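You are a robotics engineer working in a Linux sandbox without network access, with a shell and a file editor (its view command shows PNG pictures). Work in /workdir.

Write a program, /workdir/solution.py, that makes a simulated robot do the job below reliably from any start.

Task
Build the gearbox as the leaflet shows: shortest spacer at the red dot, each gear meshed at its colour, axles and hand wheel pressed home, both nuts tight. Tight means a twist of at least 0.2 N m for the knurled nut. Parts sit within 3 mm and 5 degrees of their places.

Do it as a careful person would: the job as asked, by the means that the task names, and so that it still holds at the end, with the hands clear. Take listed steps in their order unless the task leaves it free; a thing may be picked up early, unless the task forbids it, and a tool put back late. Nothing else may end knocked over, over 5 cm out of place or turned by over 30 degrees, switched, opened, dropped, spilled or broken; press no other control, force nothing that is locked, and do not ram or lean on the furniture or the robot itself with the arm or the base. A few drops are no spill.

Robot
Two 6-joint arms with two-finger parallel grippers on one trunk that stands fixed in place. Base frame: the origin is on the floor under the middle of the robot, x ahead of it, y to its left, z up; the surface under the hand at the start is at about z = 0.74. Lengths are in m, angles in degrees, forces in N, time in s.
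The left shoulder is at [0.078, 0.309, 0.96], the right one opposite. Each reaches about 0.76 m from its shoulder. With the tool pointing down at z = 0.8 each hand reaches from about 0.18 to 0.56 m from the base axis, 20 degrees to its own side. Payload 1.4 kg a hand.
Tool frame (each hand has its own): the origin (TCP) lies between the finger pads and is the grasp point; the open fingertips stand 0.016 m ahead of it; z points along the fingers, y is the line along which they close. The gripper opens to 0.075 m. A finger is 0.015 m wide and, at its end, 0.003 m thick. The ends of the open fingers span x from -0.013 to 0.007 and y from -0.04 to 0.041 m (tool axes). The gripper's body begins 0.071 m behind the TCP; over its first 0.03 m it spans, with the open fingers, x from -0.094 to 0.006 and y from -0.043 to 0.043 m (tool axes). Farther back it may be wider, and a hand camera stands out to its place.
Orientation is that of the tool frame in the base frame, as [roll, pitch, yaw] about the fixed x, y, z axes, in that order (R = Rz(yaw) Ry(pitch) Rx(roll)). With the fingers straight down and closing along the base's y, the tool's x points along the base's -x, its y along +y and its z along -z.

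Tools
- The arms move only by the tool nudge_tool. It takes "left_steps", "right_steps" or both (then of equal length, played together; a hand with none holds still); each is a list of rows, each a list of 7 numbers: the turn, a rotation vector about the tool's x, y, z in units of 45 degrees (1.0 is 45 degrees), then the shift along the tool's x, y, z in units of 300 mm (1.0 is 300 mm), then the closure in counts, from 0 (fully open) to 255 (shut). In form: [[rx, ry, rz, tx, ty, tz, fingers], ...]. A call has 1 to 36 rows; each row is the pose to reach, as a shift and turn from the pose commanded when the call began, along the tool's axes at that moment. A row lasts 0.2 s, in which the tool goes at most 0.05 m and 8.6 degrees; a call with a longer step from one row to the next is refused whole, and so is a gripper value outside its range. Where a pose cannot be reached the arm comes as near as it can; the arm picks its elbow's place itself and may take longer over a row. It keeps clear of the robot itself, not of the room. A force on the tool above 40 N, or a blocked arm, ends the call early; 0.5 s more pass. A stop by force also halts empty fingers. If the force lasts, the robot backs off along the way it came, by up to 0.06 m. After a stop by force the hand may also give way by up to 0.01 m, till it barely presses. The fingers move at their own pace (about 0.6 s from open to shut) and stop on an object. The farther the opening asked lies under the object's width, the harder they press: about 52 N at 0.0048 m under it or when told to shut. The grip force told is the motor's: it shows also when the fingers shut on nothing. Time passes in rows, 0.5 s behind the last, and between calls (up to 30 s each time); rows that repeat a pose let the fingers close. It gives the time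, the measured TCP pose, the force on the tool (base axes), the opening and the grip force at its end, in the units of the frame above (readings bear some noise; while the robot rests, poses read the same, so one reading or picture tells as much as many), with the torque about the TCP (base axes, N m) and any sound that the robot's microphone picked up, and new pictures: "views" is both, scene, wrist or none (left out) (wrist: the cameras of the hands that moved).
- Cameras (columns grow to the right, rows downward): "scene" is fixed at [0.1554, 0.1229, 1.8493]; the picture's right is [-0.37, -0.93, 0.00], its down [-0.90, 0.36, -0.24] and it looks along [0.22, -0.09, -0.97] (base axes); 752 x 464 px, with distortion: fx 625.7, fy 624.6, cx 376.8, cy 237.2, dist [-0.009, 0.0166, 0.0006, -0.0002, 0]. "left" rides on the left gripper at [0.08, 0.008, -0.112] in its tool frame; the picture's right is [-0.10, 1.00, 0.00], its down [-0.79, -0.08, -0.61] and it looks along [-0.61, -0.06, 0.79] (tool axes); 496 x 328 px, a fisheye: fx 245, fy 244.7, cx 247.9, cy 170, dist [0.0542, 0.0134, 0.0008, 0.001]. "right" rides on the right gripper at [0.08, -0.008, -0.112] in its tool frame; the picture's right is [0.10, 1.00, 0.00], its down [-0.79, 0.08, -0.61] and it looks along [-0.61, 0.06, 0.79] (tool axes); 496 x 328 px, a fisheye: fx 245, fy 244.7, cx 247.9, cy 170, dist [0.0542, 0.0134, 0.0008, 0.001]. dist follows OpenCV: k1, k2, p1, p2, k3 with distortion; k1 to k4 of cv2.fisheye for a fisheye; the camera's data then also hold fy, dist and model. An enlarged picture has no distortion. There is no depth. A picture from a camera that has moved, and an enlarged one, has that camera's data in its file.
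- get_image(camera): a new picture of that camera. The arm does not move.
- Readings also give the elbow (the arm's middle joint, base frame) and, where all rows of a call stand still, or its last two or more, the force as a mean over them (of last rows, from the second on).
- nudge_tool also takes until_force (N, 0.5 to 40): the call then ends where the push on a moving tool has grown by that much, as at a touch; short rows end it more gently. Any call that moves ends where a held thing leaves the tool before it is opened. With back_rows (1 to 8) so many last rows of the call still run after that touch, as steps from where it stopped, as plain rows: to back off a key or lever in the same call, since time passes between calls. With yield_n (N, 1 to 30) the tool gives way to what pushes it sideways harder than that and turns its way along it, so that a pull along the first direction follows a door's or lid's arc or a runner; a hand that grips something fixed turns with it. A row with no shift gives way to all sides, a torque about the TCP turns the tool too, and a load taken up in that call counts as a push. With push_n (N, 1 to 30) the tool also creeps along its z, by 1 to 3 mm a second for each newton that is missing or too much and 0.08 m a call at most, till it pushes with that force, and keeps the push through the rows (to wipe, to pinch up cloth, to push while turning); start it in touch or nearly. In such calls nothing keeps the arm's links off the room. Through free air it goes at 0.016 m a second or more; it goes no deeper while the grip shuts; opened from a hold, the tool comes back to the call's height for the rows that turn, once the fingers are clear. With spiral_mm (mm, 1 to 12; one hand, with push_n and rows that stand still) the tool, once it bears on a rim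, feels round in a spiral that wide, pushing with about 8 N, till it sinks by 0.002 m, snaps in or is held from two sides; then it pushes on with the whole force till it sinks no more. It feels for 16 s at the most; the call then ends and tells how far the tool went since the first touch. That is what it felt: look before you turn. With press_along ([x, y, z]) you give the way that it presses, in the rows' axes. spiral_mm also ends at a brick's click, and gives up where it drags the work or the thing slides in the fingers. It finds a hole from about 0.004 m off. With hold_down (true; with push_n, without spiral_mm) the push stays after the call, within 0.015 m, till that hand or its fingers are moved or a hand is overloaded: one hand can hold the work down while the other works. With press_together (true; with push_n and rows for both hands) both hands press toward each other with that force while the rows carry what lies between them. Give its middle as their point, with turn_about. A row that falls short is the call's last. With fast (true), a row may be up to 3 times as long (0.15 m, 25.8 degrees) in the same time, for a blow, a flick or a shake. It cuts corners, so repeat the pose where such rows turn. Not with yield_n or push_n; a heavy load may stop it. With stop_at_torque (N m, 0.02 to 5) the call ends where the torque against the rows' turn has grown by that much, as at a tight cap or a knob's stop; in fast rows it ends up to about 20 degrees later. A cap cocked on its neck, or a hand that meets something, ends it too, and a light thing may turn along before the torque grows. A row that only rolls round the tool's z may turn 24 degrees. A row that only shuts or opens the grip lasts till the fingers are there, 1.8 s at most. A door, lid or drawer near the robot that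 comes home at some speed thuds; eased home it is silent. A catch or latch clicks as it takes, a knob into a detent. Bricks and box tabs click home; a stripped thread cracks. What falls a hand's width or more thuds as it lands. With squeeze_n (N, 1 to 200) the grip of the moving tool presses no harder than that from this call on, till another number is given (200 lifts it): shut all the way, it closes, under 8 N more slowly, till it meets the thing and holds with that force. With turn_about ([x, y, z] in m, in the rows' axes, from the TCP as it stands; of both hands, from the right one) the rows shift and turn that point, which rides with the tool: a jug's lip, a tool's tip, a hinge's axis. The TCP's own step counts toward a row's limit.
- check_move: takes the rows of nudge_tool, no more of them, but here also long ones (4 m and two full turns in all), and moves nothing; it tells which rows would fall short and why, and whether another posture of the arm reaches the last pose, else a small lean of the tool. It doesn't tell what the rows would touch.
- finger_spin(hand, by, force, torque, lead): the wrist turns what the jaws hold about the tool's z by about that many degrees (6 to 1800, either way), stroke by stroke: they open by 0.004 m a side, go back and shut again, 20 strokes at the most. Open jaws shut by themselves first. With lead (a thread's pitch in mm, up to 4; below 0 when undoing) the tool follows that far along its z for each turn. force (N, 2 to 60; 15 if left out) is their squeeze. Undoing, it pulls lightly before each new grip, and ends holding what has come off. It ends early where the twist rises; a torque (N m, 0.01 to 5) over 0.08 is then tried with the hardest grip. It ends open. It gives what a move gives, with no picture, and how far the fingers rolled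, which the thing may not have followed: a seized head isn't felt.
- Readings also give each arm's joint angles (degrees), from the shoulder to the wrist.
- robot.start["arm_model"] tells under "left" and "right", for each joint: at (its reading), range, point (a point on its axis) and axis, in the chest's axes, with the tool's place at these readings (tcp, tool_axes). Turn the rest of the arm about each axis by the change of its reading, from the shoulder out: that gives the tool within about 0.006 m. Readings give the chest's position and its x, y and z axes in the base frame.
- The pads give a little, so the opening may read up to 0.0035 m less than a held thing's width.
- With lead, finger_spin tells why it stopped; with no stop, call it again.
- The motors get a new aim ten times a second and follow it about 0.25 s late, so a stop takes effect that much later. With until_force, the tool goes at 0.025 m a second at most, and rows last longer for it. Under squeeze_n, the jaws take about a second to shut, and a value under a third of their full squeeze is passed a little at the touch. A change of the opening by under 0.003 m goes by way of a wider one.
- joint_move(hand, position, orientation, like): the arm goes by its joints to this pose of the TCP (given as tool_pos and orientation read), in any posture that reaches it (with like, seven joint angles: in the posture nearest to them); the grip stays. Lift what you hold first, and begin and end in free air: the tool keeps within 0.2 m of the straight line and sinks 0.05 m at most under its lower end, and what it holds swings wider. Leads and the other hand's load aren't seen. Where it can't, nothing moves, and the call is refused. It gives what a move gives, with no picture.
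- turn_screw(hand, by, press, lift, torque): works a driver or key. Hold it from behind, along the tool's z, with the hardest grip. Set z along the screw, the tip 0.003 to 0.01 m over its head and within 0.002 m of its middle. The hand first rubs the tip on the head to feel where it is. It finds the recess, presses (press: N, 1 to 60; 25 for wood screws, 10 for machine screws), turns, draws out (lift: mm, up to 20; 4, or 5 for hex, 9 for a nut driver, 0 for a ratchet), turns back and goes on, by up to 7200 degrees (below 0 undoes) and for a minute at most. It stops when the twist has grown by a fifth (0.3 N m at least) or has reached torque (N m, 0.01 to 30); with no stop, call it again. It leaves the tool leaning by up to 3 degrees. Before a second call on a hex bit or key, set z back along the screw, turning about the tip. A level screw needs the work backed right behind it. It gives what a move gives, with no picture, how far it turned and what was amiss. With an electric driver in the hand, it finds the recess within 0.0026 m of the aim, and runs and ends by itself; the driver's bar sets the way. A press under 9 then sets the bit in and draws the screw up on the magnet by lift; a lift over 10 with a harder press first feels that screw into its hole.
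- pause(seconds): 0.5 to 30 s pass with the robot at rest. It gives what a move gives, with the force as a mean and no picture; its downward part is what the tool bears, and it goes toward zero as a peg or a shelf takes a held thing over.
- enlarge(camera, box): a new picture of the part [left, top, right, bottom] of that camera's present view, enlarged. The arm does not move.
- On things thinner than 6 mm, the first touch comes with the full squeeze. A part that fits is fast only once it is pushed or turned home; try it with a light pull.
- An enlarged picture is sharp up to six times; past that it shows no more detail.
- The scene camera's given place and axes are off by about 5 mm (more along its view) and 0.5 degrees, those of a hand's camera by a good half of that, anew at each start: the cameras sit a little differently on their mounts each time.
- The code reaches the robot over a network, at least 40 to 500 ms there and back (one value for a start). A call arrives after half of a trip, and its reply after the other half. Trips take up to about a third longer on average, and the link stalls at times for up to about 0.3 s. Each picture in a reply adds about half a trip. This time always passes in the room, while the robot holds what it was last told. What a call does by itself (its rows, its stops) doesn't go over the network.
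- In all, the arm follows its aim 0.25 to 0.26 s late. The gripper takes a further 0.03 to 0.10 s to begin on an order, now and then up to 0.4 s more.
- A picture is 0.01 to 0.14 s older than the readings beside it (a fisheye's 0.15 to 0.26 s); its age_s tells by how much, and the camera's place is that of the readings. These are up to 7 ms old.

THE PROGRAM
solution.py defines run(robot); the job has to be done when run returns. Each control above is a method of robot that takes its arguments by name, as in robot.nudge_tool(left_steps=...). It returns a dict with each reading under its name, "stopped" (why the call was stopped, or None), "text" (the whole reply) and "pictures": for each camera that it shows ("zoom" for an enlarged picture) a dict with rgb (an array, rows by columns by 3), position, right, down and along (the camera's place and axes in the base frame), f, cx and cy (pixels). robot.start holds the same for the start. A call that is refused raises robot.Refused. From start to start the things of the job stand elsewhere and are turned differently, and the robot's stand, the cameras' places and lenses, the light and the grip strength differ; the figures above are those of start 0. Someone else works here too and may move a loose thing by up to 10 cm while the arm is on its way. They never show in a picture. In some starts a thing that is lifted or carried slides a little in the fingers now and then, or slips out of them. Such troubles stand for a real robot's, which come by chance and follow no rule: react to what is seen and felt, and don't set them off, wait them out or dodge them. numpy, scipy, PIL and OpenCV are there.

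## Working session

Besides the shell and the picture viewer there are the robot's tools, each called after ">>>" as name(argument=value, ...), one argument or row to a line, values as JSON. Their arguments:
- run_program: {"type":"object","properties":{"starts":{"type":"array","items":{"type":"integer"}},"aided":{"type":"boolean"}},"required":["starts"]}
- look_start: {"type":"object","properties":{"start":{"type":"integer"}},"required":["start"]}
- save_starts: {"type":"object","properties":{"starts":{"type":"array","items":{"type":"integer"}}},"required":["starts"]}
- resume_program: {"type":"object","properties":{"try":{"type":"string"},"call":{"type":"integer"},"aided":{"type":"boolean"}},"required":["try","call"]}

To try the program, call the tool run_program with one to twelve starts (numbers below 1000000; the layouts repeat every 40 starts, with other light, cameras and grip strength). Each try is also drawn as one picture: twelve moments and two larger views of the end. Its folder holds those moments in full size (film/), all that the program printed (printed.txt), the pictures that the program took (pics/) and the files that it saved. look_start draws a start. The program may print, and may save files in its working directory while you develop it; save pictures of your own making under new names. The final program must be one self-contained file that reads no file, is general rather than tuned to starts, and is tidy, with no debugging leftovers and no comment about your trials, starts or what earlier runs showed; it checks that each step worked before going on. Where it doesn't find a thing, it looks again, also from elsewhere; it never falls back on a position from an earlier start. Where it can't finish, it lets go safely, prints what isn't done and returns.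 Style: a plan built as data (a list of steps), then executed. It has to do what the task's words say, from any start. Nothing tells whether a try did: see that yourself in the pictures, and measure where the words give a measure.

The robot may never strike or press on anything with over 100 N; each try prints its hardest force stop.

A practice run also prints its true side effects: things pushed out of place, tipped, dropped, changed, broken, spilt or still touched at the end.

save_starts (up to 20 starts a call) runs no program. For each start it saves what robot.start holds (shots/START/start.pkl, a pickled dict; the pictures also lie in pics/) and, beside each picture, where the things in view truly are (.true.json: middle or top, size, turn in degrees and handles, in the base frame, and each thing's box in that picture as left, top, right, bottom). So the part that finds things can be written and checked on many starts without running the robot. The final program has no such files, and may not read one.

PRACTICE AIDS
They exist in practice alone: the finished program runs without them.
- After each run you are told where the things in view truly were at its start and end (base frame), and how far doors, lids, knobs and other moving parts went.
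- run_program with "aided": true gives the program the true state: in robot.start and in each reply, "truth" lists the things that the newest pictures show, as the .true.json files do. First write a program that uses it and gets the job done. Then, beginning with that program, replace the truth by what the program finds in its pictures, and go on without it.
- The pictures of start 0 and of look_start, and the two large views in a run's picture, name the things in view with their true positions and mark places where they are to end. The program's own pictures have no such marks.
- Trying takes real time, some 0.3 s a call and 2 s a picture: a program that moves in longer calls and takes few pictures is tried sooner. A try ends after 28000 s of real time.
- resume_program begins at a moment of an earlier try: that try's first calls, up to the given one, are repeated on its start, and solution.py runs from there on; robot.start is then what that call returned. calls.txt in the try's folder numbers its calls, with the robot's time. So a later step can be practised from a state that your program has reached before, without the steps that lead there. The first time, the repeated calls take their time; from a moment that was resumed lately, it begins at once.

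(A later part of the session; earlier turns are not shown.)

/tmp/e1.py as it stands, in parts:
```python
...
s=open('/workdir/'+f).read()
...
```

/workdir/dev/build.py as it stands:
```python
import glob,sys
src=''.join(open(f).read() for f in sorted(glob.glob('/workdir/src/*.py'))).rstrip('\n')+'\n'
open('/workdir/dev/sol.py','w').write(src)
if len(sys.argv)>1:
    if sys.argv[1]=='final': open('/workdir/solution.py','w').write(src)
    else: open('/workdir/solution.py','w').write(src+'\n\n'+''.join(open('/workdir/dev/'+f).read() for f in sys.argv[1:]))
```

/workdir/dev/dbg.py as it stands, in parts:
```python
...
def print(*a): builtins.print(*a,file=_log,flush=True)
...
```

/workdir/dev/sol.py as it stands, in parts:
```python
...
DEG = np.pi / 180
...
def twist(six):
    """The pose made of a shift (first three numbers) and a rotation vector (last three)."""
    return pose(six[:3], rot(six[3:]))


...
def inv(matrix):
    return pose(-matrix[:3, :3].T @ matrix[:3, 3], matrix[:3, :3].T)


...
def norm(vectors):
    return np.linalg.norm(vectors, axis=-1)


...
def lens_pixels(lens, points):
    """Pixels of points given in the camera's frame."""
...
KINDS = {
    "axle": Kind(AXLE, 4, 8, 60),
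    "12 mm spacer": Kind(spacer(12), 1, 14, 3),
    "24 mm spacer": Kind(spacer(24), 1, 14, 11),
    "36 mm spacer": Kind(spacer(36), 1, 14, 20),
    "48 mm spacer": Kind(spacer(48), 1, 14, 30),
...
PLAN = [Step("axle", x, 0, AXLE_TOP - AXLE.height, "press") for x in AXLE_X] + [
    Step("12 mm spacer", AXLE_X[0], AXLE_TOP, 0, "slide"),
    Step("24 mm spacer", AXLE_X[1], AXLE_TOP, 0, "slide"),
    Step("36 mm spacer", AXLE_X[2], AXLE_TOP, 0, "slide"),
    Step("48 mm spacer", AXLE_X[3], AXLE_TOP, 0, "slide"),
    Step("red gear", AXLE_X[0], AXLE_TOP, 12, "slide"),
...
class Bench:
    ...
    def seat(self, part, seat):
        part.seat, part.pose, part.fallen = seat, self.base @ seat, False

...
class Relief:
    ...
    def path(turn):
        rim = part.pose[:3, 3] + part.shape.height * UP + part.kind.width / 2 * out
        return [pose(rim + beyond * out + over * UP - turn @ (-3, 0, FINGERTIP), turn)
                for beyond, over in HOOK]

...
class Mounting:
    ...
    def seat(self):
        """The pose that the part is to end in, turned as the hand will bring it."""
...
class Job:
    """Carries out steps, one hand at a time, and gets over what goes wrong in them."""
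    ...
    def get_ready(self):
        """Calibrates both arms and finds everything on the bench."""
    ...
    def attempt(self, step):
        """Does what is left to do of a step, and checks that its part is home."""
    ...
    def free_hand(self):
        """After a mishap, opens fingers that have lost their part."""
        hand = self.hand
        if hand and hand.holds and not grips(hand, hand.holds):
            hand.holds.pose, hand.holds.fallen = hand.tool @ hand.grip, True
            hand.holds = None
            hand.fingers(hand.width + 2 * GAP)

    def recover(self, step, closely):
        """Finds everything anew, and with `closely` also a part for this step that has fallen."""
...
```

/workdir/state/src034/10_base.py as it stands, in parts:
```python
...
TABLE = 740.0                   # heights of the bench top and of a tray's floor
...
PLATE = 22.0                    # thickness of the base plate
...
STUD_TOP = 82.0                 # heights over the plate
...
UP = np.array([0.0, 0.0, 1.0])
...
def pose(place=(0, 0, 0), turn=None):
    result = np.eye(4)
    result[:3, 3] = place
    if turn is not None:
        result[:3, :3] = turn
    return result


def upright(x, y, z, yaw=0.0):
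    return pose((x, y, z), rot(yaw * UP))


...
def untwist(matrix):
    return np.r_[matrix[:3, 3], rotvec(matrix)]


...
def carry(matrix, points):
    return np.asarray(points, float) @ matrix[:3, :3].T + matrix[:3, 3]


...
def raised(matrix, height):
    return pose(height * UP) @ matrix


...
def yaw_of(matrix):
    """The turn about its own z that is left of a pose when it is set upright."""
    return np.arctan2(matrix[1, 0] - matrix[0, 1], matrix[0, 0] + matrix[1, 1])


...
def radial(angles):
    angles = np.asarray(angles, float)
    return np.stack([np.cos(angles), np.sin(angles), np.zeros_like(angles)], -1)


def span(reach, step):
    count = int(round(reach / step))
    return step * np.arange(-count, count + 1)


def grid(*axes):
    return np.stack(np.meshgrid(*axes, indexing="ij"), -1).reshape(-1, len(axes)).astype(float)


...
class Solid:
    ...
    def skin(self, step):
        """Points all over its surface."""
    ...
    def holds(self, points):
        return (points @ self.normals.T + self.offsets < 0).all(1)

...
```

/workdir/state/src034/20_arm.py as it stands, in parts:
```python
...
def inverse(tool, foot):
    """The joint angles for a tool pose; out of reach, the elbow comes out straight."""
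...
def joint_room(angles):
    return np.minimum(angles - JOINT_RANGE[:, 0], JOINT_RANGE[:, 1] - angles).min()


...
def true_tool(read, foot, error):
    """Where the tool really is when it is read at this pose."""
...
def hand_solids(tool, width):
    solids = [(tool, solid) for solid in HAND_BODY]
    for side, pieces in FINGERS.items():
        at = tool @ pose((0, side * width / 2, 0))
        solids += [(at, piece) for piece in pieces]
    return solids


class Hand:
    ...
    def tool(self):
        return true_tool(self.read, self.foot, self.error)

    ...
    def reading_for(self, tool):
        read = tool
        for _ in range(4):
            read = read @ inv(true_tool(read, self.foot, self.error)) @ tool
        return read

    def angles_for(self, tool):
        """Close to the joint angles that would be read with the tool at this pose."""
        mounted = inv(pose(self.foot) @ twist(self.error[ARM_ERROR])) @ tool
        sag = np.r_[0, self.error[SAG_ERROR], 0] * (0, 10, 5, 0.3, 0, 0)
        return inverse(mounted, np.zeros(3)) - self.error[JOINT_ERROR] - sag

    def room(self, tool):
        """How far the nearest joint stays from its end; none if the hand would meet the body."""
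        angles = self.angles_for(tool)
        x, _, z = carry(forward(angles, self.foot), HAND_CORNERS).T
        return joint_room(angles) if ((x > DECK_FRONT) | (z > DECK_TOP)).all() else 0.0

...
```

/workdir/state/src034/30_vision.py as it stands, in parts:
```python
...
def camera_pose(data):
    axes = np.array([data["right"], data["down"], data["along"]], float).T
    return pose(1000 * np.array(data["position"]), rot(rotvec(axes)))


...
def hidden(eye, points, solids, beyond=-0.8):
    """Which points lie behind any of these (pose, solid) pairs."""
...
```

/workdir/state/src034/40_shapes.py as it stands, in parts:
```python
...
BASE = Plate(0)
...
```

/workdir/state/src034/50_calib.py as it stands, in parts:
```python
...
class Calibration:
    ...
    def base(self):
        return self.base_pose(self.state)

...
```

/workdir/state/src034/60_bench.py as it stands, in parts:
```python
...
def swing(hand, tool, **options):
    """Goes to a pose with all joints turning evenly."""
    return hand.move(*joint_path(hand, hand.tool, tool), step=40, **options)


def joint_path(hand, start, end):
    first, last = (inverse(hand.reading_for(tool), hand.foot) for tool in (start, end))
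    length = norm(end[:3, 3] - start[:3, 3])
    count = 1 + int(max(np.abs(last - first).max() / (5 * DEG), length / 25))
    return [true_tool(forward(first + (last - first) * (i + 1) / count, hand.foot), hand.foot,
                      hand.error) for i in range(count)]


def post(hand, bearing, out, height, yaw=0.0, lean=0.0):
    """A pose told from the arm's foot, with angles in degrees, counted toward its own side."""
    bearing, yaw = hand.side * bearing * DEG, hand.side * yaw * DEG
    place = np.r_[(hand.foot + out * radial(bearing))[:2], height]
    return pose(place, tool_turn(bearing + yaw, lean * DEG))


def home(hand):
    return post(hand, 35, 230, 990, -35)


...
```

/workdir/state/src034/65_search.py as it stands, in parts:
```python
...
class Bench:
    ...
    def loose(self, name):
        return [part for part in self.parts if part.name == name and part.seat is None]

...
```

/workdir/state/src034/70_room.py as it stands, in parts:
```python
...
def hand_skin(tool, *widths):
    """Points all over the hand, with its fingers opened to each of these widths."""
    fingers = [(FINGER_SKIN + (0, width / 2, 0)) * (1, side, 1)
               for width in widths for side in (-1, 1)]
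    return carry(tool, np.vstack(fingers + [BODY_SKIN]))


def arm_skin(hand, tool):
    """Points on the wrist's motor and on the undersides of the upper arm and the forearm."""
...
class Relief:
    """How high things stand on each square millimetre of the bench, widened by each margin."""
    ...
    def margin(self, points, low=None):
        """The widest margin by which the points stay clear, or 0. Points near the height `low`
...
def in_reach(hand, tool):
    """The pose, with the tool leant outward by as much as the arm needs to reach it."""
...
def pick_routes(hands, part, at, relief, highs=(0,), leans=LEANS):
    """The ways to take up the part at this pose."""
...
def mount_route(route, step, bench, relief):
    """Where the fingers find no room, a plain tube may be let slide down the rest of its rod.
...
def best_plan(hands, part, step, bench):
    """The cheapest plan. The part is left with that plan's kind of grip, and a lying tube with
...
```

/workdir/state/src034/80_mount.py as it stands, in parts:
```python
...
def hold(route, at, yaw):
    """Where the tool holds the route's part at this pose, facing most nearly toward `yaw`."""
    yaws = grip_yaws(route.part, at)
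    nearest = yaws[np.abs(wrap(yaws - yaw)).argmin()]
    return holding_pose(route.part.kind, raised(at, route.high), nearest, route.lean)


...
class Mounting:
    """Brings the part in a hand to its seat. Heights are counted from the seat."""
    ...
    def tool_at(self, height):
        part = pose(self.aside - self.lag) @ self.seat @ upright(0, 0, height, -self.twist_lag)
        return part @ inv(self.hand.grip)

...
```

```bash
cd /workdir; cat > dev/picplay.py <<'E'
"""replays a PURE run from its pics: perfect kinematics, best matching recorded picture"""
import sys; sys.path.insert(0,'/workdir/dev')
import sol, pickle, glob, json, viz, time
from sol import *
from PIL import Image
np.set_printoptions(precision=2,suppress=True,linewidth=200)
class Pics:
    class Refused(Exception): pass
    def __init__(s,d):
        s.start=pickle.load(open('/workdir/shots/%s/start.pkl'%d.split('start')[1],'rb')); s.i=0; s.job=None; s.strokes=0
        s.P=[(f[:-5],json.load(open(f))) for f in sorted(glob.glob(f'/workdir/runs/{d}/pics/*.json'),key=lambda f:int(f.split('/')[-1].split('_')[0])) if '000_' not in f]
    def __getattr__(s,name):
        def call(**k):
            job=s.job; h=next(h for h in job.hands if h.name==k.get('camera') or h.name+'_steps' in k)
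            if name!='nudge_tool':
                c=h.read@h.read_mount
                def cost(j):
                    f,d=s.P[j]
                    if f.endswith('zoom')!=(name=='enlarge'): return 1e9
                    e=norm(1000*np.array(d['position'])-c[:3,3])+200*norm(np.array(d['along'])-c[:3,2])+(j-s.i)*.7
                    if name=='enlarge':
                        m=lens_pixels(h.lens,np.array([(248-d['cx'])/d['f'],(248-d['cy'])/d['f'],1])); b=np.array(k['box']); e+=.1*abs(m[0]-(b[0]+b[2])/2)+8*abs(np.log(d['f']*max(b[2]-b[0],b[3]-b[1])/496/245))
                    return e
                j=min(range(s.i,min(len(s.P),s.i+(60 if job.bench else 1))),key=cost); s.cost=cost(j); s.i=j+1; f,d=s.P[j]; s.last=f.split('/')[-1]
                d=dict(d,rgb=np.array(Image.open(f+'.png').convert('RGB')))
                return dict(pictures={h.name:d,'zoom':d})
            rows=np.array(k[h.name+'_steps']); r=rows[-1]; p=h.aim@twist(np.r_[r[3:6]*300,r[:3]*45*DEG])
            d=np.diff(np.vstack([np.zeros(7),rows]),axis=0); q=Rotation.from_rotvec(np.vstack([np.zeros(3),rows[:,:3]])*45*DEG)
            if not(norm(d[:,3:6]).max()*300<50 and (q[:-1].inv()*q[1:]).magnitude().max()<8.6*DEG): raise s.Refused(str(rows[:3]))
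            w=75*(1-r[6]/255); w=w if w>1 else job.route.part.kind.width-1.5; stop=None
            if 'stop_at_torque' in k:
                nut=job.part
                if nut.seat[2,3]<68.3: p=h.read; stop='torque'
            return {'text':'','stopped':stop,h.name+'_tool_pos':p[:3,3]/1000,h.name+'_orientation':Rotation.from_matrix(p[:3,:3]).as_euler('xyz',degrees=True),h.name+'_grip_width':w/1000,h.name+'_ft_force':[0,0,0]}
        return call
def _consts():
    G=vars(sol); d={k:v for k,v in G.items() if isinstance(v,(type,Shape)) and not k.startswith('_')}
    for k,v in KINDS.items(): d['K'+k]=v; d['S'+k]=v.shape
    for k,v in list(d.items()):
        if isinstance(v,Shape) and k in('LEAFLET','TRAY_RIM','BASE'):
            for i,q in enumerate(v.solids): d[f'{k}#{i}']=q
    return d
def save(job,R,f):
    ids={id(v):k for k,v in _consts().items()}; ids[id(R)]='robot'
    class P(pickle.Pickler):
        def persistent_id(s,o): return ids.get(id(o))
    with open(f,'wb') as o: P(o).dump((job,R.i))
def load(d,i):
    R=Pics(d); C=_consts(); C['robot']=R
    class U(pickle.Unpickler):
        def persistent_load(s,k): return C[k]
    R.job,R.i=U(open(f'/workdir/state/pp_{d}_{i}.pkl','rb')).load(); return R.job,R
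if __name__=='__main__':
    import traceback
    d=sys.argv[1]; R=Pics(d); R.job=job=Job(R); job.get_ready(); print(d,len(job.bench.parts),R.last)
    for i,step in enumerate(PLAN):
        save(job,R,f'/workdir/state/pp_{d}_{i}.pkl')
        for n in range(2):
            try: job.attempt(step); break
            except Trouble as t:
                print('TROUBLE',t,R.last,[f'{q.name}:{q.lineno}' for q in traceback.extract_tb(t.__traceback__)]); job.free_hand()
                if n: sys.exit()
                job.recover(step,False)
        print(i,step.part[:6],R.last,'%.0f'%R.cost,job.route.hand.name[0],round(job.route.lean/DEG),end='; ',flush=True)
E
export OMP_NUM_THREADS=1; (for s in 24 25; do python3 dev/picplay.py 034_start$s; done > /tmp/p1.txt 2>&1 &  for s in 27 31; do python3 dev/picplay.py 034_start$s; done > /tmp/p2.txt 2>&1; wait); cat /tmp/p1.txt /tmp/p2.txt
```

```text
034_start24 18 114_right
0 axle 147_zoom 1 l 20; 1 axle 176_zoom 1 l 20; 2 axle 203_zoom 1 l 20; 3 axle 229_zoom 1 l 20; 4 12 mm  256_zoom 0 l 0; 5 24 mm  285_zoom 1 l 0; 6 36 mm  313_zoom 1 l 0; 7 48 mm  341_zoom 1 l 0; 8 red ge 369_zoom 1 r 5; 9 blue g 399_zoom 1 r 10; 10 green  423_zoom 1 r 0; 11 orange 447_zoom 1 r 0; TROUBLE the robot refused a call ([[  0.     0.     0.     0.02   0.01   0.21 156.4 ]]) 487_zoom ['<module>:59', 'attempt:2491', 'mount:2444', 'fetch:2432', 'pick:2020', 'send:368', 'call:319']
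TROUBLE the robot refused a call ([[  0.     0.     0.    -0.02   0.01   0.21 156.4 ]]) 659_zoom ['<module>:59', 'attempt:2491', 'mount:2444', 'fetch:2432', 'pick:2020', 'send:368', 'call:319']
034_start25 18 118_right
0 axle 147_zoom 1 l 20; 1 axle 177_zoom 1 l 20; 2 axle 203_zoom 1 l 20; 3 axle 229_zoom 1 l 20; 4 12 mm  259_zoom 2 l 5; 5 24 mm  288_zoom 2 l 5; 6 36 mm  317_zoom 1 l 5; 7 48 mm  344_zoom 1 l 0; 8 red ge 372_zoom 1 r 0; 9 blue g 397_zoom 1 r 0; 10 green  422_zoom 2 r 0; 11 orange 447_zoom 2 r 20; 12 pillar 473_zoom 1 r 0; TROUBLE there is no free way for the arm 483_zoom ['<module>:59', 'attempt:2491', 'mount:2451', 'run:2250', 'approach:2164', 'travel:1454']
13 pillar 537_zoom 3 r 60; 14 bridge 613_zoom 1 l 0; TROUBLE the base plate is not where it was 746_zoom ['<module>:59', 'attempt:2497', 'is_home:2486', 'see_seated:1788', 'see_base:1725']
Traceback (most recent call last):
  File "/workdir/dev/picplay.py", line 59, in <module>
    try: job.attempt(step); break
         ~~~~~~~~~~~^^^^^^
  File "/workdir/dev/sol.py", line 2497, in attempt
    while not self.is_home(step):
              ~~~~~~~~~~~~^^^^^^
  File "/workdir/dev/sol.py", line 2486, in is_home
    return see_seated(self.hand, step, self.bench) < 2.8
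           ~~~~~~~~~~^^^^^^^^^^^^^^^^^^^^^^^^^^^^^
  File "/workdir/dev/sol.py", line 1788, in see_seated
    see_base(hand, bench)
    ~~~~~~~~^^^^^^^^^^^^^
  File "/workdir/dev/sol.py", line 1725, in see_base
    raise Trouble("the base plate is not where it was")
sol.Trouble: the base plate is not where it was

During handling of the above exception, another exception occurred:

Traceback (most recent call last):
  File "/workdir/dev/picplay.py", line 63, in <module>
    job.recover(step,False)
    ~~~~~~~~~~~^^^^^^^^^^^^
  File "/workdir/dev/sol.py", line 2519, in recover
    pictures = self.look_again()
  File "/workdir/dev/sol.py", line 2412, in look_again
    pictures = [picture for hand in self.hands for picture in survey(hand, aside)]
                                                              ~~~~~~^^^^^^^^^^^^^
  File "/workdir/dev/sol.py", line 1168, in survey
    yield hand.look()
          ~~~~~~~~~^^
  File "/workdir/dev/sol.py", line 402, in look
    data = self.call("get_image", camera=self.name)["pictures"][self.name]
           ~~~~~~~~~^^^^^^^^^^^^^^^^^^^^^^^^^^^^^^^
  File "/workdir/dev/sol.py", line 317, in call
    return getattr(self.robot, control)(**arguments)
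           ~~~~~~~~~~~~~~~~~~~~~~~~~~~~^^^^^^^^^^^^^
  File "/workdir/dev/picplay.py", line 24, in call
    j=min(range(s.i,min(len(s.P),s.i+(60 if job.bench else 1))),key=cost); s.cost=cost(j); s.i=j+1; f,d=s.P[j]; s.last=f.split('/')[-1]
ValueError: min() iterable argument is empty
034_start27 18 123_right
0 axle 155_zoom 2 l 20; 1 axle 186_zoom 2 l 30; 2 axle 212_zoom 2 l 35; 3 axle 328_zoom 57 l 40; TROUBLE the 12 mm spacer is not where it was 330_zoom ['<module>:59', 'attempt:2491', 'mount:2444', 'fetch:2432', 'pick:2013', 'see_loose:1746']
TROUBLE the 12 mm spacer is not where it was 560_zoom ['<module>:59', 'attempt:2491', 'mount:2444', 'fetch:2432', 'pick:2013', 'see_loose:1746']
034_start31 18 120_right
0 axle 154_zoom 1 l 20; 1 axle 182_zoom 1 l 20; 2 axle 208_zoom 1 l 20; 3 axle 240_zoom 1 l 20; 4 12 mm  268_zoom 2 l 20; TROUBLE the 24 mm spacer is not where it was 270_zoom ['<module>:59', 'attempt:2491', 'mount:2444', 'fetch:2432', 'pick:2013', 'see_loose:1746']
5 24 mm  332_zoom 1 l 0; 6 36 mm  361_zoom 1 l 0; TROUBLE the 48 mm spacer has slid in the fingers 456_zoom ['<module>:59', 'attempt:2491', 'mount:2451', 'run:2250', 'approach:2170', 'see_grip:1765']
TROUBLE the 48 mm spacer has slid in the fingers 779_zoom ['<module>:59', 'attempt:2491', 'mount:2451', 'run:2250', 'approach:2170', 'see_grip:1765']
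```

```bash
cd /workdir; export OMP_NUM_THREADS=1; cat > /tmp/a.py <<'E'
import sys; sys.path.insert(0,'/workdir/dev')
from picplay import *
job,R=load('034_start24',12); step=PLAN[12]; b=job.bench
for p in b.loose('pillar'):
    c,r,s=best_plan(job.hands,p,step,b); print(p.pose[:3,3],c,r.hand.name,r.lean/DEG,r.pick_yaw/DEG,r.place_yaw/DEG,s is None)
    t=hold(r,p.pose,r.pick_yaw); print(r.hand.angles_for(t)/DEG, r.hand.angles_for(raised(t,50))/DEG,t[:3,3], r.hand.reading_for(t)[:3,3])
h=job.hands[1]; print(h.foot,h.error[:6]/DEG,h.error[16:]); ims=[]
for f,d in R.P[R.i:]:
    if f.endswith('zoom'):
        read=camera_pose(d)@inv(h.read_mount); print(f[-8:],read[:3,3],true_tool(read,h.foot,h.error)[:3,3],inverse(read,h.foot)/DEG); ims.append(np.array(Image.open(f+'.png').convert('RGB')))
viz.grid(ims[:8],4,size=300)
E
python3 /tmp/a.py; sed -n '400,450p' runs/034_start24/calls.txt | tr '\n' ';'
```

```text
[ 623.5 -351.5  740. ] 2.6507022040166546 right 40.0 0.0 59.99999999999999 True
[ -6.06  50.13  -8.19 -86.1    4.61   4.79] [ -5.99  45.3  -11.74 -77.73   4.57   4.74] [ 616.95 -351.5   792.77] [ 641.07 -351.75  809.93]
[ 201.  -300.5  740. ] 1.0155845476241891 right 0.0 0.0 330.0 True
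[ -0.13  -0.06  61.18 -65.41   0.7   -0.13] [  0.01  -9.76  54.92 -49.45   0.7   -0.27] [ 200.  -300.5  792.5] [ 222.23 -298.22  794.17]
[  60.  -300.   919.1] [ 0.05 -0.31  0.1   4.02 -1.22  0.2 ] [-4.26  0.16 -5.79  0.01 -0.01  0.  ]
449_zoom [ 228.64 -290.74  880.84] [ 205.46 -294.61  878.9 ] [  2.23 -11.97  47.85 -39.2    0.7   -0.87]
451_zoom [ 228.19 -291.84  878.74] [ 205.   -295.57  876.77] [  1.87 -11.94  48.34 -39.77   0.74  -0.69]
487_zoom [ 227.97 -300.31  884.91] [ 204.54 -303.22  882.85] [ -0.73 -12.67  47.38 -38.1    0.84   0.79]
489_zoom [ 227.86 -300.49  884.58] [ 204.43 -303.35  882.52] [ -0.84 -12.64  47.44 -38.17   0.86   0.68]
524_zoom [ 218.01 -361.8   878.42] [ 199.   -351.07  875.49] [-45.55  -9.15  50.4  -36.05  12.18 -53.23]
526_zoom [ 221.83 -269.22  889.96] [ 199.42 -277.05  884.1 ] [ 16.22 -28.79  55.74 -35.47 -19.61 -75.68]
562_zoom [ 422.99 -252.31  891.64] [ 400.22 -253.41  887.21] [ -5.94  23.97   9.81 -34.2   15.21 -77.11]
564_zoom [ 399.89 -173.24  881.83] [ 377.59 -183.2   876.92] [ 22.17  15.86  18.6  -46.89 -17.13 -65.04]
567_zoom [ 391.67 -208.08  883.65] [ 368.24 -216.14  876.86] [ 12.84   9.23  27.29 -55.85  15.28  41.13]
569_zoom [ 405.16 -206.35  883.6 ] [ 383.08 -214.7   879.88] [ 14.49  18.75  13.71 -33.6   15.96 101.7 ]
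571_zoom [ 229.38 -337.83  890.47] [ 208.91 -329.61  887.69] [-37.07  -9.89  48.18 -33.2   12.98 -53.72]
573_zoom [ 224.16 -248.65  881.62] [ 203.25 -258.11  877.33] [ 22.32 -21.67  53.57 -33.28 -19.73 -94.22]
575_zoom [ 199.49 -256.28  886.24] [ 176.89 -264.64  879.02] [ 16.05 -36.44  60.18 -40.22  -7.64 -35.9 ]
577_zoom [ 199.89 -256.73  886.26] [ 177.26 -265.04  879.02] [ 15.87 -36.42  60.18 -40.31  -7.63 -35.66]
579_zoom [ 199.62 -256.66  886.18] [ 176.98 -264.94  878.88] [ 15.78 -36.67  60.31 -40.36  -7.44 -35.41]
581_zoom [ 199.48 -256.29  885.67] [ 176.87 -264.62  878.42] [ 15.96 -36.48  60.34 -40.43  -7.49 -35.51]
616_zoom [ 252.8  -346.07  880.08] [ 231.52 -340.75  879.83] [-27.39   4.69  36.59 -32.43   8.5  -32.24]
619_zoom [ 229.53 -312.76  890.59] [ 205.72 -310.9   887.03] [-15.26 -15.55  48.61 -38.56   8.51 -10.19]
621_zoom [ 234.95 -290.98  876.6 ] [ 212.55 -295.75  872.64] [   7.98  -18.56   52.87  -31.42  -19.14 -109.52]
657_zoom [ 218.87 -361.82  878.02] [ 199.93 -351.05  875.08] [-45.8   -8.9   50.46 -36.33  12.68 -53.02]
659_zoom [ 208.1  -306.67  888.9 ] [ 183.95 -304.49  882.61] [-15.42 -30.16  57.27 -39.41   4.95 -25.1 ]
661_zoom [ 228.6  -271.78  888.78] [ 206.44 -278.98  884.09] [ 14.88 -23.41  52.94 -31.52 -20.11 -94.97]
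400 689.7 s nudge_tool;401 691.0 s nudge_tool;402 691.1 s enlarge;403 691.3 s enlarge;404 699.9 s nudge_tool;405 700.1 s enlarge;406 701.4 s nudge_tool;407 701.5 s enlarge;408 704.7 s nudge_tool;409 707.9 s nudge_tool;410 708.0 s get_image;411 710.2 s nudge_tool;412 710.4 s get_image;413 712.8 s nudge_tool;414 712.9 s get_image;415 715.6 s nudge_tool;416 715.7 s get_image;417 717.9 s nudge_tool;418 718.0 s get_image;419 720.5 s nudge_tool;420 720.6 s get_image;421 722.3 s nudge_tool;422 722.4 s get_image;423 724.6 s nudge_tool;424 727.7 s nudge_tool;425 727.8 s get_image;426 730.0 s nudge_tool;427 730.1 s get_image;428 732.6 s nudge_tool;429 732.7 s get_image;430 735.4 s nudge_tool;431 735.5 s get_image;432 737.7 s nudge_tool;433 737.8 s get_image;434 740.1 s nudge_tool;435 740.2 s get_image;436 741.9 s nudge_tool;437 742.0 s get_image;438 744.2 s nudge_tool;439 754.0 s nudge_tool;440 754.1 s enlarge;441 755.4 s nudge_tool;442 755.5 s enlarge;443 758.7 s nudge_tool;444 762.1 s nudge_tool;445 762.2 s get_image;446 764.5 s nudge_tool;447 764.6 s get_image;448 767.0 s nudge_tool;449 767.1 s get_image;450 769.8 s nudge_tool;
```

View /tmp/a.png

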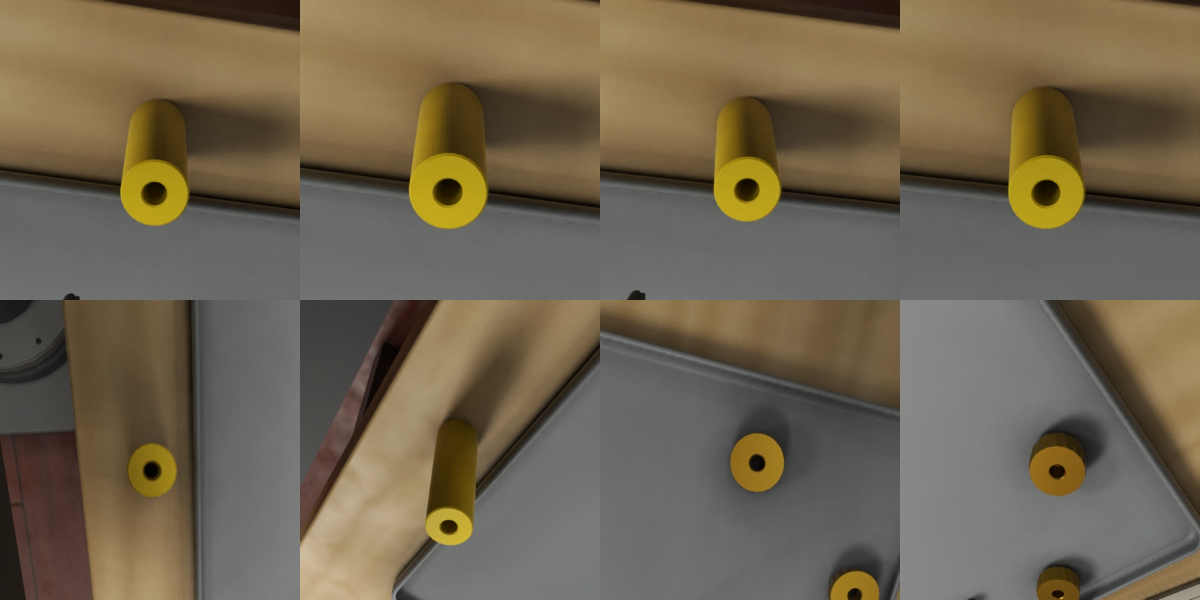

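View /workdir/runs/034_start24/film.png

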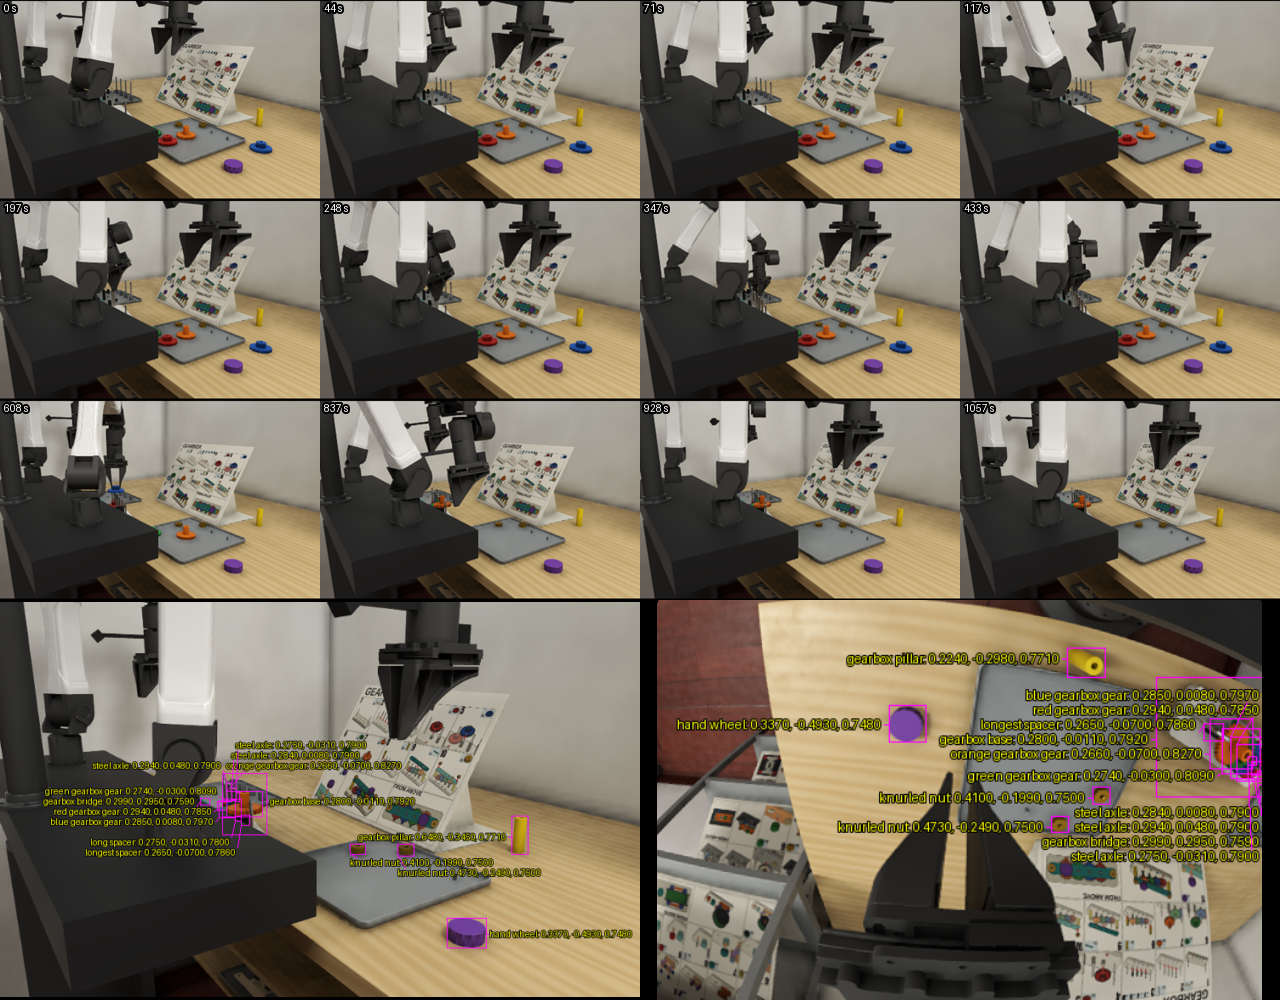

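```bash
cd /workdir; export OMP_NUM_THREADS=1; cat > /tmp/a.py <<'E'
import sys; sys.path.insert(0,'/workdir/dev')
from picplay import *
ims=[np.array(Image.open(f'/workdir/runs/034_start27/pics/{n}_zoom.png').convert('RGB')) for n in (515,522,523,560,561,598)]
viz.grid(ims,3,size=430)
E
python3 /tmp/a.py
```

```text
(no output)
```

View /tmp/a.png

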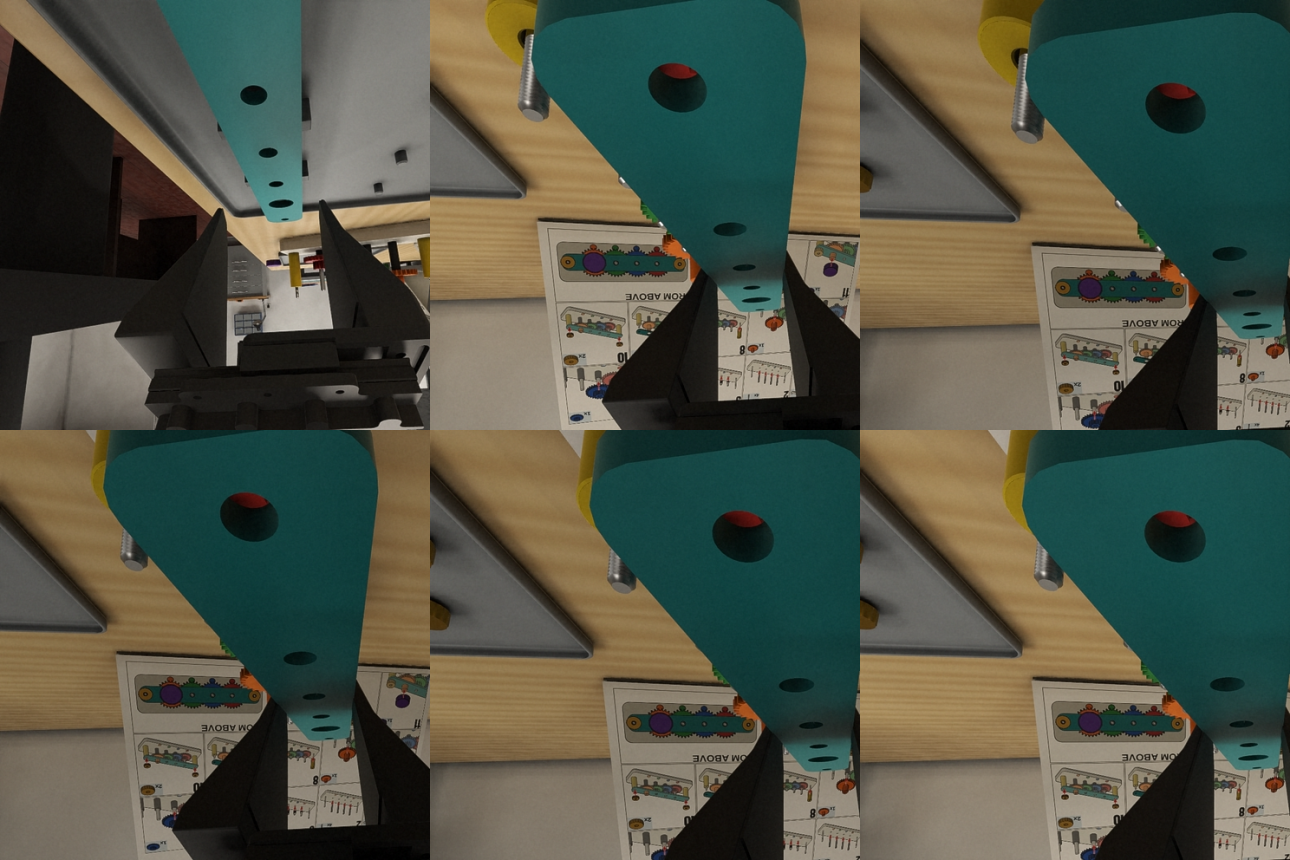

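```bash
cd /workdir; export OMP_NUM_THREADS=1; cat > /tmp/a.py <<'E'
import sys; sys.path.insert(0,'/workdir/dev')
from picplay import *
job,R=load('034_start27',0); b=job.bench
for st in PLAN[:14]: b.seat(b.loose(st.part)[0],upright(st.x,0,st.level))
step=PLAN[14]; p=b.loose('bridge')[0]
c,r,s=best_plan(job.hands,p,step,b); print(p.pose[:3,3],b.base[:3,3],c,r.hand.name,r.lean/DEG,r.pick_yaw/DEG,r.place_yaw/DEG,p.kind.frame[0,3])
rel=Relief(b.solids(p))
for q in pick_routes(job.hands,p,p.pose,rel): print(q.hand.name,round(q.lean/DEG),round(q.pick_yaw/DEG),'%.1f %.1f'%(q.cost,mount_route(q,step,b,rel).cost),end=' | ')
h=r.hand; h.holds=p; h.grip=inv(hold(r,p.pose,r.pick_yaw))@p.pose; m=Mounting(r,step,b); tool=m.tool_at(STUD_TOP+14-62)
print('\n',h.angles_for(tool)/DEG,h.room(tool)/DEG)
marks=carry(b.base,np.vstack([bore+6*radial(np.arange(6)) for bore in m.bores])+(0,0,83))
hand=h; bench=b; points=marks
solids, edges = bench.solids(hand.holds, *BASE.solids), BASE.fixed_edges
sights = np.vstack([points, carry(bench.base, edges.points)])
kinds = np.array([abs(edges.outward[:, 0]), edges.outward[:, 1], -edges.outward[:, 1]]) > 0.7
for side in span(80,20):
  for ahead in (0,-25,25):
    place = pose(side * tool[:3, 1] + ahead * np.cross(tool[:3, 1], UP)) @ tool
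    camera = place @ hand.mount
    pixels = lens_pixels(hand.lens, carry(inv(camera), sights))
    own = [(place @ hand.grip, solid) for solid in p.shape.solids] + hand_solids(place, hand.width)
    seen = ((pixels > (60, 25)) & (pixels < (436, 300))).all(1) & ~hidden(camera[:3, 3], sights, solids + own)
    print(side,ahead,'%.1f'%(h.room(place)/DEG),'%.2f'%seen[:12].mean(),(kinds & seen[12:]).sum(1),end=' | ')
  print()
# 25
job,R=load('034_start25',13); b=job.bench; step=PLAN[13]
_t=sol.travel
def tr(hand,goal,bench,**o):
    try: return _t(hand,goal,bench,**o)
    except Trouble:
        start=hand.tool; print('FAIL',start[:3,3],goal[:3,3],hand.angles_for(start)/DEG,hand.angles_for(goal)/DEG)
        relief=Relief(bench.solids(hand.holds), TABLE + PLATE + STUD_TOP); print('leaflet',bench.fixtures[0][0][:3,3],yaw_of(bench.fixtures[0][0])/DEG)
        load=carry(hand.grip, np.vstack([solid.skin(4) for solid in hand.holds.shape.solids]))
        for height in np.arange(880,1060,24):
            ends = [in_reach(hand, raised(end, max(0, height - end[2, 3]))) for end in (start, goal)]
            path = [ends[0]] + joint_path(hand, *ends)
            print(height,[(int(relief.margin(hand_skin(t,20))),int(relief.margin(arm_skin(hand,t))),int(relief.margin(carry(t,load)))) for t in path[::2]+path[-1:]])
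        raise
sol.travel=tr
try: job.attempt(step)
except Trouble: pass
E
python3 /tmp/a.py
```

```text
[420. 289. 756.] [538.36 -25.41 762.  ] 2.6744189609169156 left 40.0 -90.0 15.631585141246948 0.0
left 0 -90 0.5 inf | left 0 90 1.0 inf | left 5 -90 0.4 inf | left 5 90 1.2 inf | left 10 -90 0.9 inf | left 10 90 0.9 inf | left 15 -90 1.1 inf | left 15 90 1.1 inf | left 20 -90 1.3 inf | left 20 90 1.3 inf | left 25 -90 1.5 inf | left 25 90 1.5 inf | left 30 -90 1.7 inf | left 30 90 1.8 inf | left 35 -90 2.0 inf | left 35 90 2.1 inf | left 40 -90 2.3 2.7 | left 40 90 2.3 inf | left 45 -90 3.4 3.7 | left 45 90 2.8 inf | left 50 -90 3.9 4.2 | 
 [-41.95  55.45 -38.   -44.91  32.19  50.05] 9.998107514512888
-80 0 -27.9 0.25 [36 12 46] | -80 -25 -27.9 0.08 [49 19 58] | -80 25 -27.9 0.50 [30  7 34] | 
-60 0 -27.9 0.17 [4 0 0] | -60 -25 -27.9 0.67 [2 5 0] | -60 25 -27.9 0.00 [4 0 0] | 
-40 0 -27.9 0.50 [0 3 0] | -40 -25 -14.8 0.83 [ 0 10  0] | -40 25 -27.9 0.50 [0 2 0] | 
-20 0 -4.5 0.25 [ 0 11  0] | -20 -25 5.0 0.42 [ 0 20  0] | -20 25 -27.9 0.25 [ 1 13  0] | 
0 0 10.0 0.00 [ 0 33  0] | 0 -25 16.8 0.00 [ 0 39  0] | 0 25 0.9 0.00 [ 0 26  0] | 
20 0 20.3 0.00 [0 0 0] | 20 -25 26.0 0.00 [0 0 0] | 20 25 13.2 0.00 [0 0 0] | 
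40 0 28.7 0.58 [0 0 0] | 40 -25 33.9 1.00 [0 0 0] | 40 25 22.5 0.50 [0 0 0] | 
60 0 36.0 0.50 [0 0 1] | 60 -25 40.8 0.75 [0 0 1] | 60 25 30.3 0.33 [0 0 0] | 
80 0 42.5 0.00 [0 0 0] | 80 -25 47.1 0.17 [0 0 0] | 80 25 37.1 0.00 [0 0 0] | 
FAIL [ 644.37 -359.8   819.76] [443.22  78.79 907.85] [-16.76  63.12 -31.54 -63.06  53.47  48.25] [ 55.81  42.33 -13.93 -60.86 -50.6  -50.09]
leaflet [ 520. -100.  740.] 0.0
880 [(2, 12, 0), (0, 12, 0), (0, 0, 0), (0, 0, 0), (0, 1, 0), (0, 7, 0), (0, 12, 0), (0, 12, 0), (12, 12, 0), (12, 12, 0), (12, 12, 4), (12, 12, 12)]
904 [(12, 12, 7), (0, 12, 0), (0, 4, 0), (0, 4, 0), (0, 12, 0), (0, 12, 0), (0, 12, 0), (1, 12, 0), (12, 12, 0), (12, 12, 0), (12, 12, 4), (12, 12, 12)]
928 [(12, 12, 12), (0, 12, 0), (0, 12, 0), (0, 12, 0), (0, 12, 0), (0, 12, 0), (0, 12, 0), (4, 12, 0), (12, 12, 4), (12, 12, 12), (12, 12, 12), (12, 12, 12)]
952 [(12, 12, 12), (0, 12, 0), (0, 12, 0), (0, 12, 0), (0, 12, 0), (0, 12, 0), (0, 12, 0), (7, 12, 7), (12, 12, 12), (12, 12, 12), (12, 12, 12), (12, 12, 12)]
976 [(12, 12, 12), (0, 12, 0), (0, 12, 0), (0, 12, 0), (0, 12, 0), (0, 12, 0), (0, 12, 0), (7, 12, 7), (12, 12, 12), (12, 12, 12), (12, 12, 12), (12, 12, 12), (12, 12, 12)]
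1000 [(12, 12, 12), (0, 12, 0), (0, 12, 0), (0, 12, 0), (0, 12, 0), (0, 12, 0), (1, 12, 0), (12, 12, 12), (12, 12, 12), (12, 12, 12), (12, 12, 12), (12, 12, 12), (12, 12, 12)]
1024 [(12, 12, 12), (0, 12, 0), (0, 12, 0), (0, 12, 0), (0, 12, 0), (0, 12, 0), (7, 12, 7), (12, 12, 12), (12, 12, 12), (12, 12, 12), (12, 12, 12), (12, 12, 12), (12, 12, 12)]
1048 [(12, 12, 12), (2, 12, 0), (0, 12, 0), (0, 12, 0), (0, 12, 0), (0, 12, 0), (12, 12, 7), (12, 12, 12), (12, 12, 12), (12, 12, 12), (12, 12, 12), (12, 12, 12), (12, 12, 12)]
```

```bash
cd /workdir; cat > dev/x_self.py <<'E'
import pickle
def run(robot):
    job=Job(robot); rng=np.random.default_rng(int(1e4*abs(robot.start['left_tool_pos'][1]))); out=[]
    for h in job.hands: swing(h,home(h))
    h=job.hands[int(rng.integers(2))]; swing(h,post(h,0,330,960)); h.error[:]=0
    for n in range(330):
        b,z,yaw,lean=rng.uniform((-75,750,-100,-25),(50,1020,100,55))
        tools=[post(h,b,o,z,yaw,lean) for o in np.arange(330,80,-7.5)]
        if joint_room(inverse(tools[0],h.foot))<2*DEG: continue
        rows=[np.r_[s[3:]/(45*DEG),s[:3]/300,0].tolist() for s in (untwist(inv(h.aim)@t) for t in tools)]
        try: r=robot.check_move(**{h.name+'_steps':rows})['text']
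        except robot.Refused as e: r='REFUSED '+str(e)
        out.append((h.name,h.foot,(b,z,yaw,lean),tools,r))
        if len(out)<4: print(np.round((b,z,yaw,lean)),r[:700])
    pickle.dump(out,open('self.pkl','wb'))
E
python3 dev/build.py x_self.py
```

```text
(no output)
```

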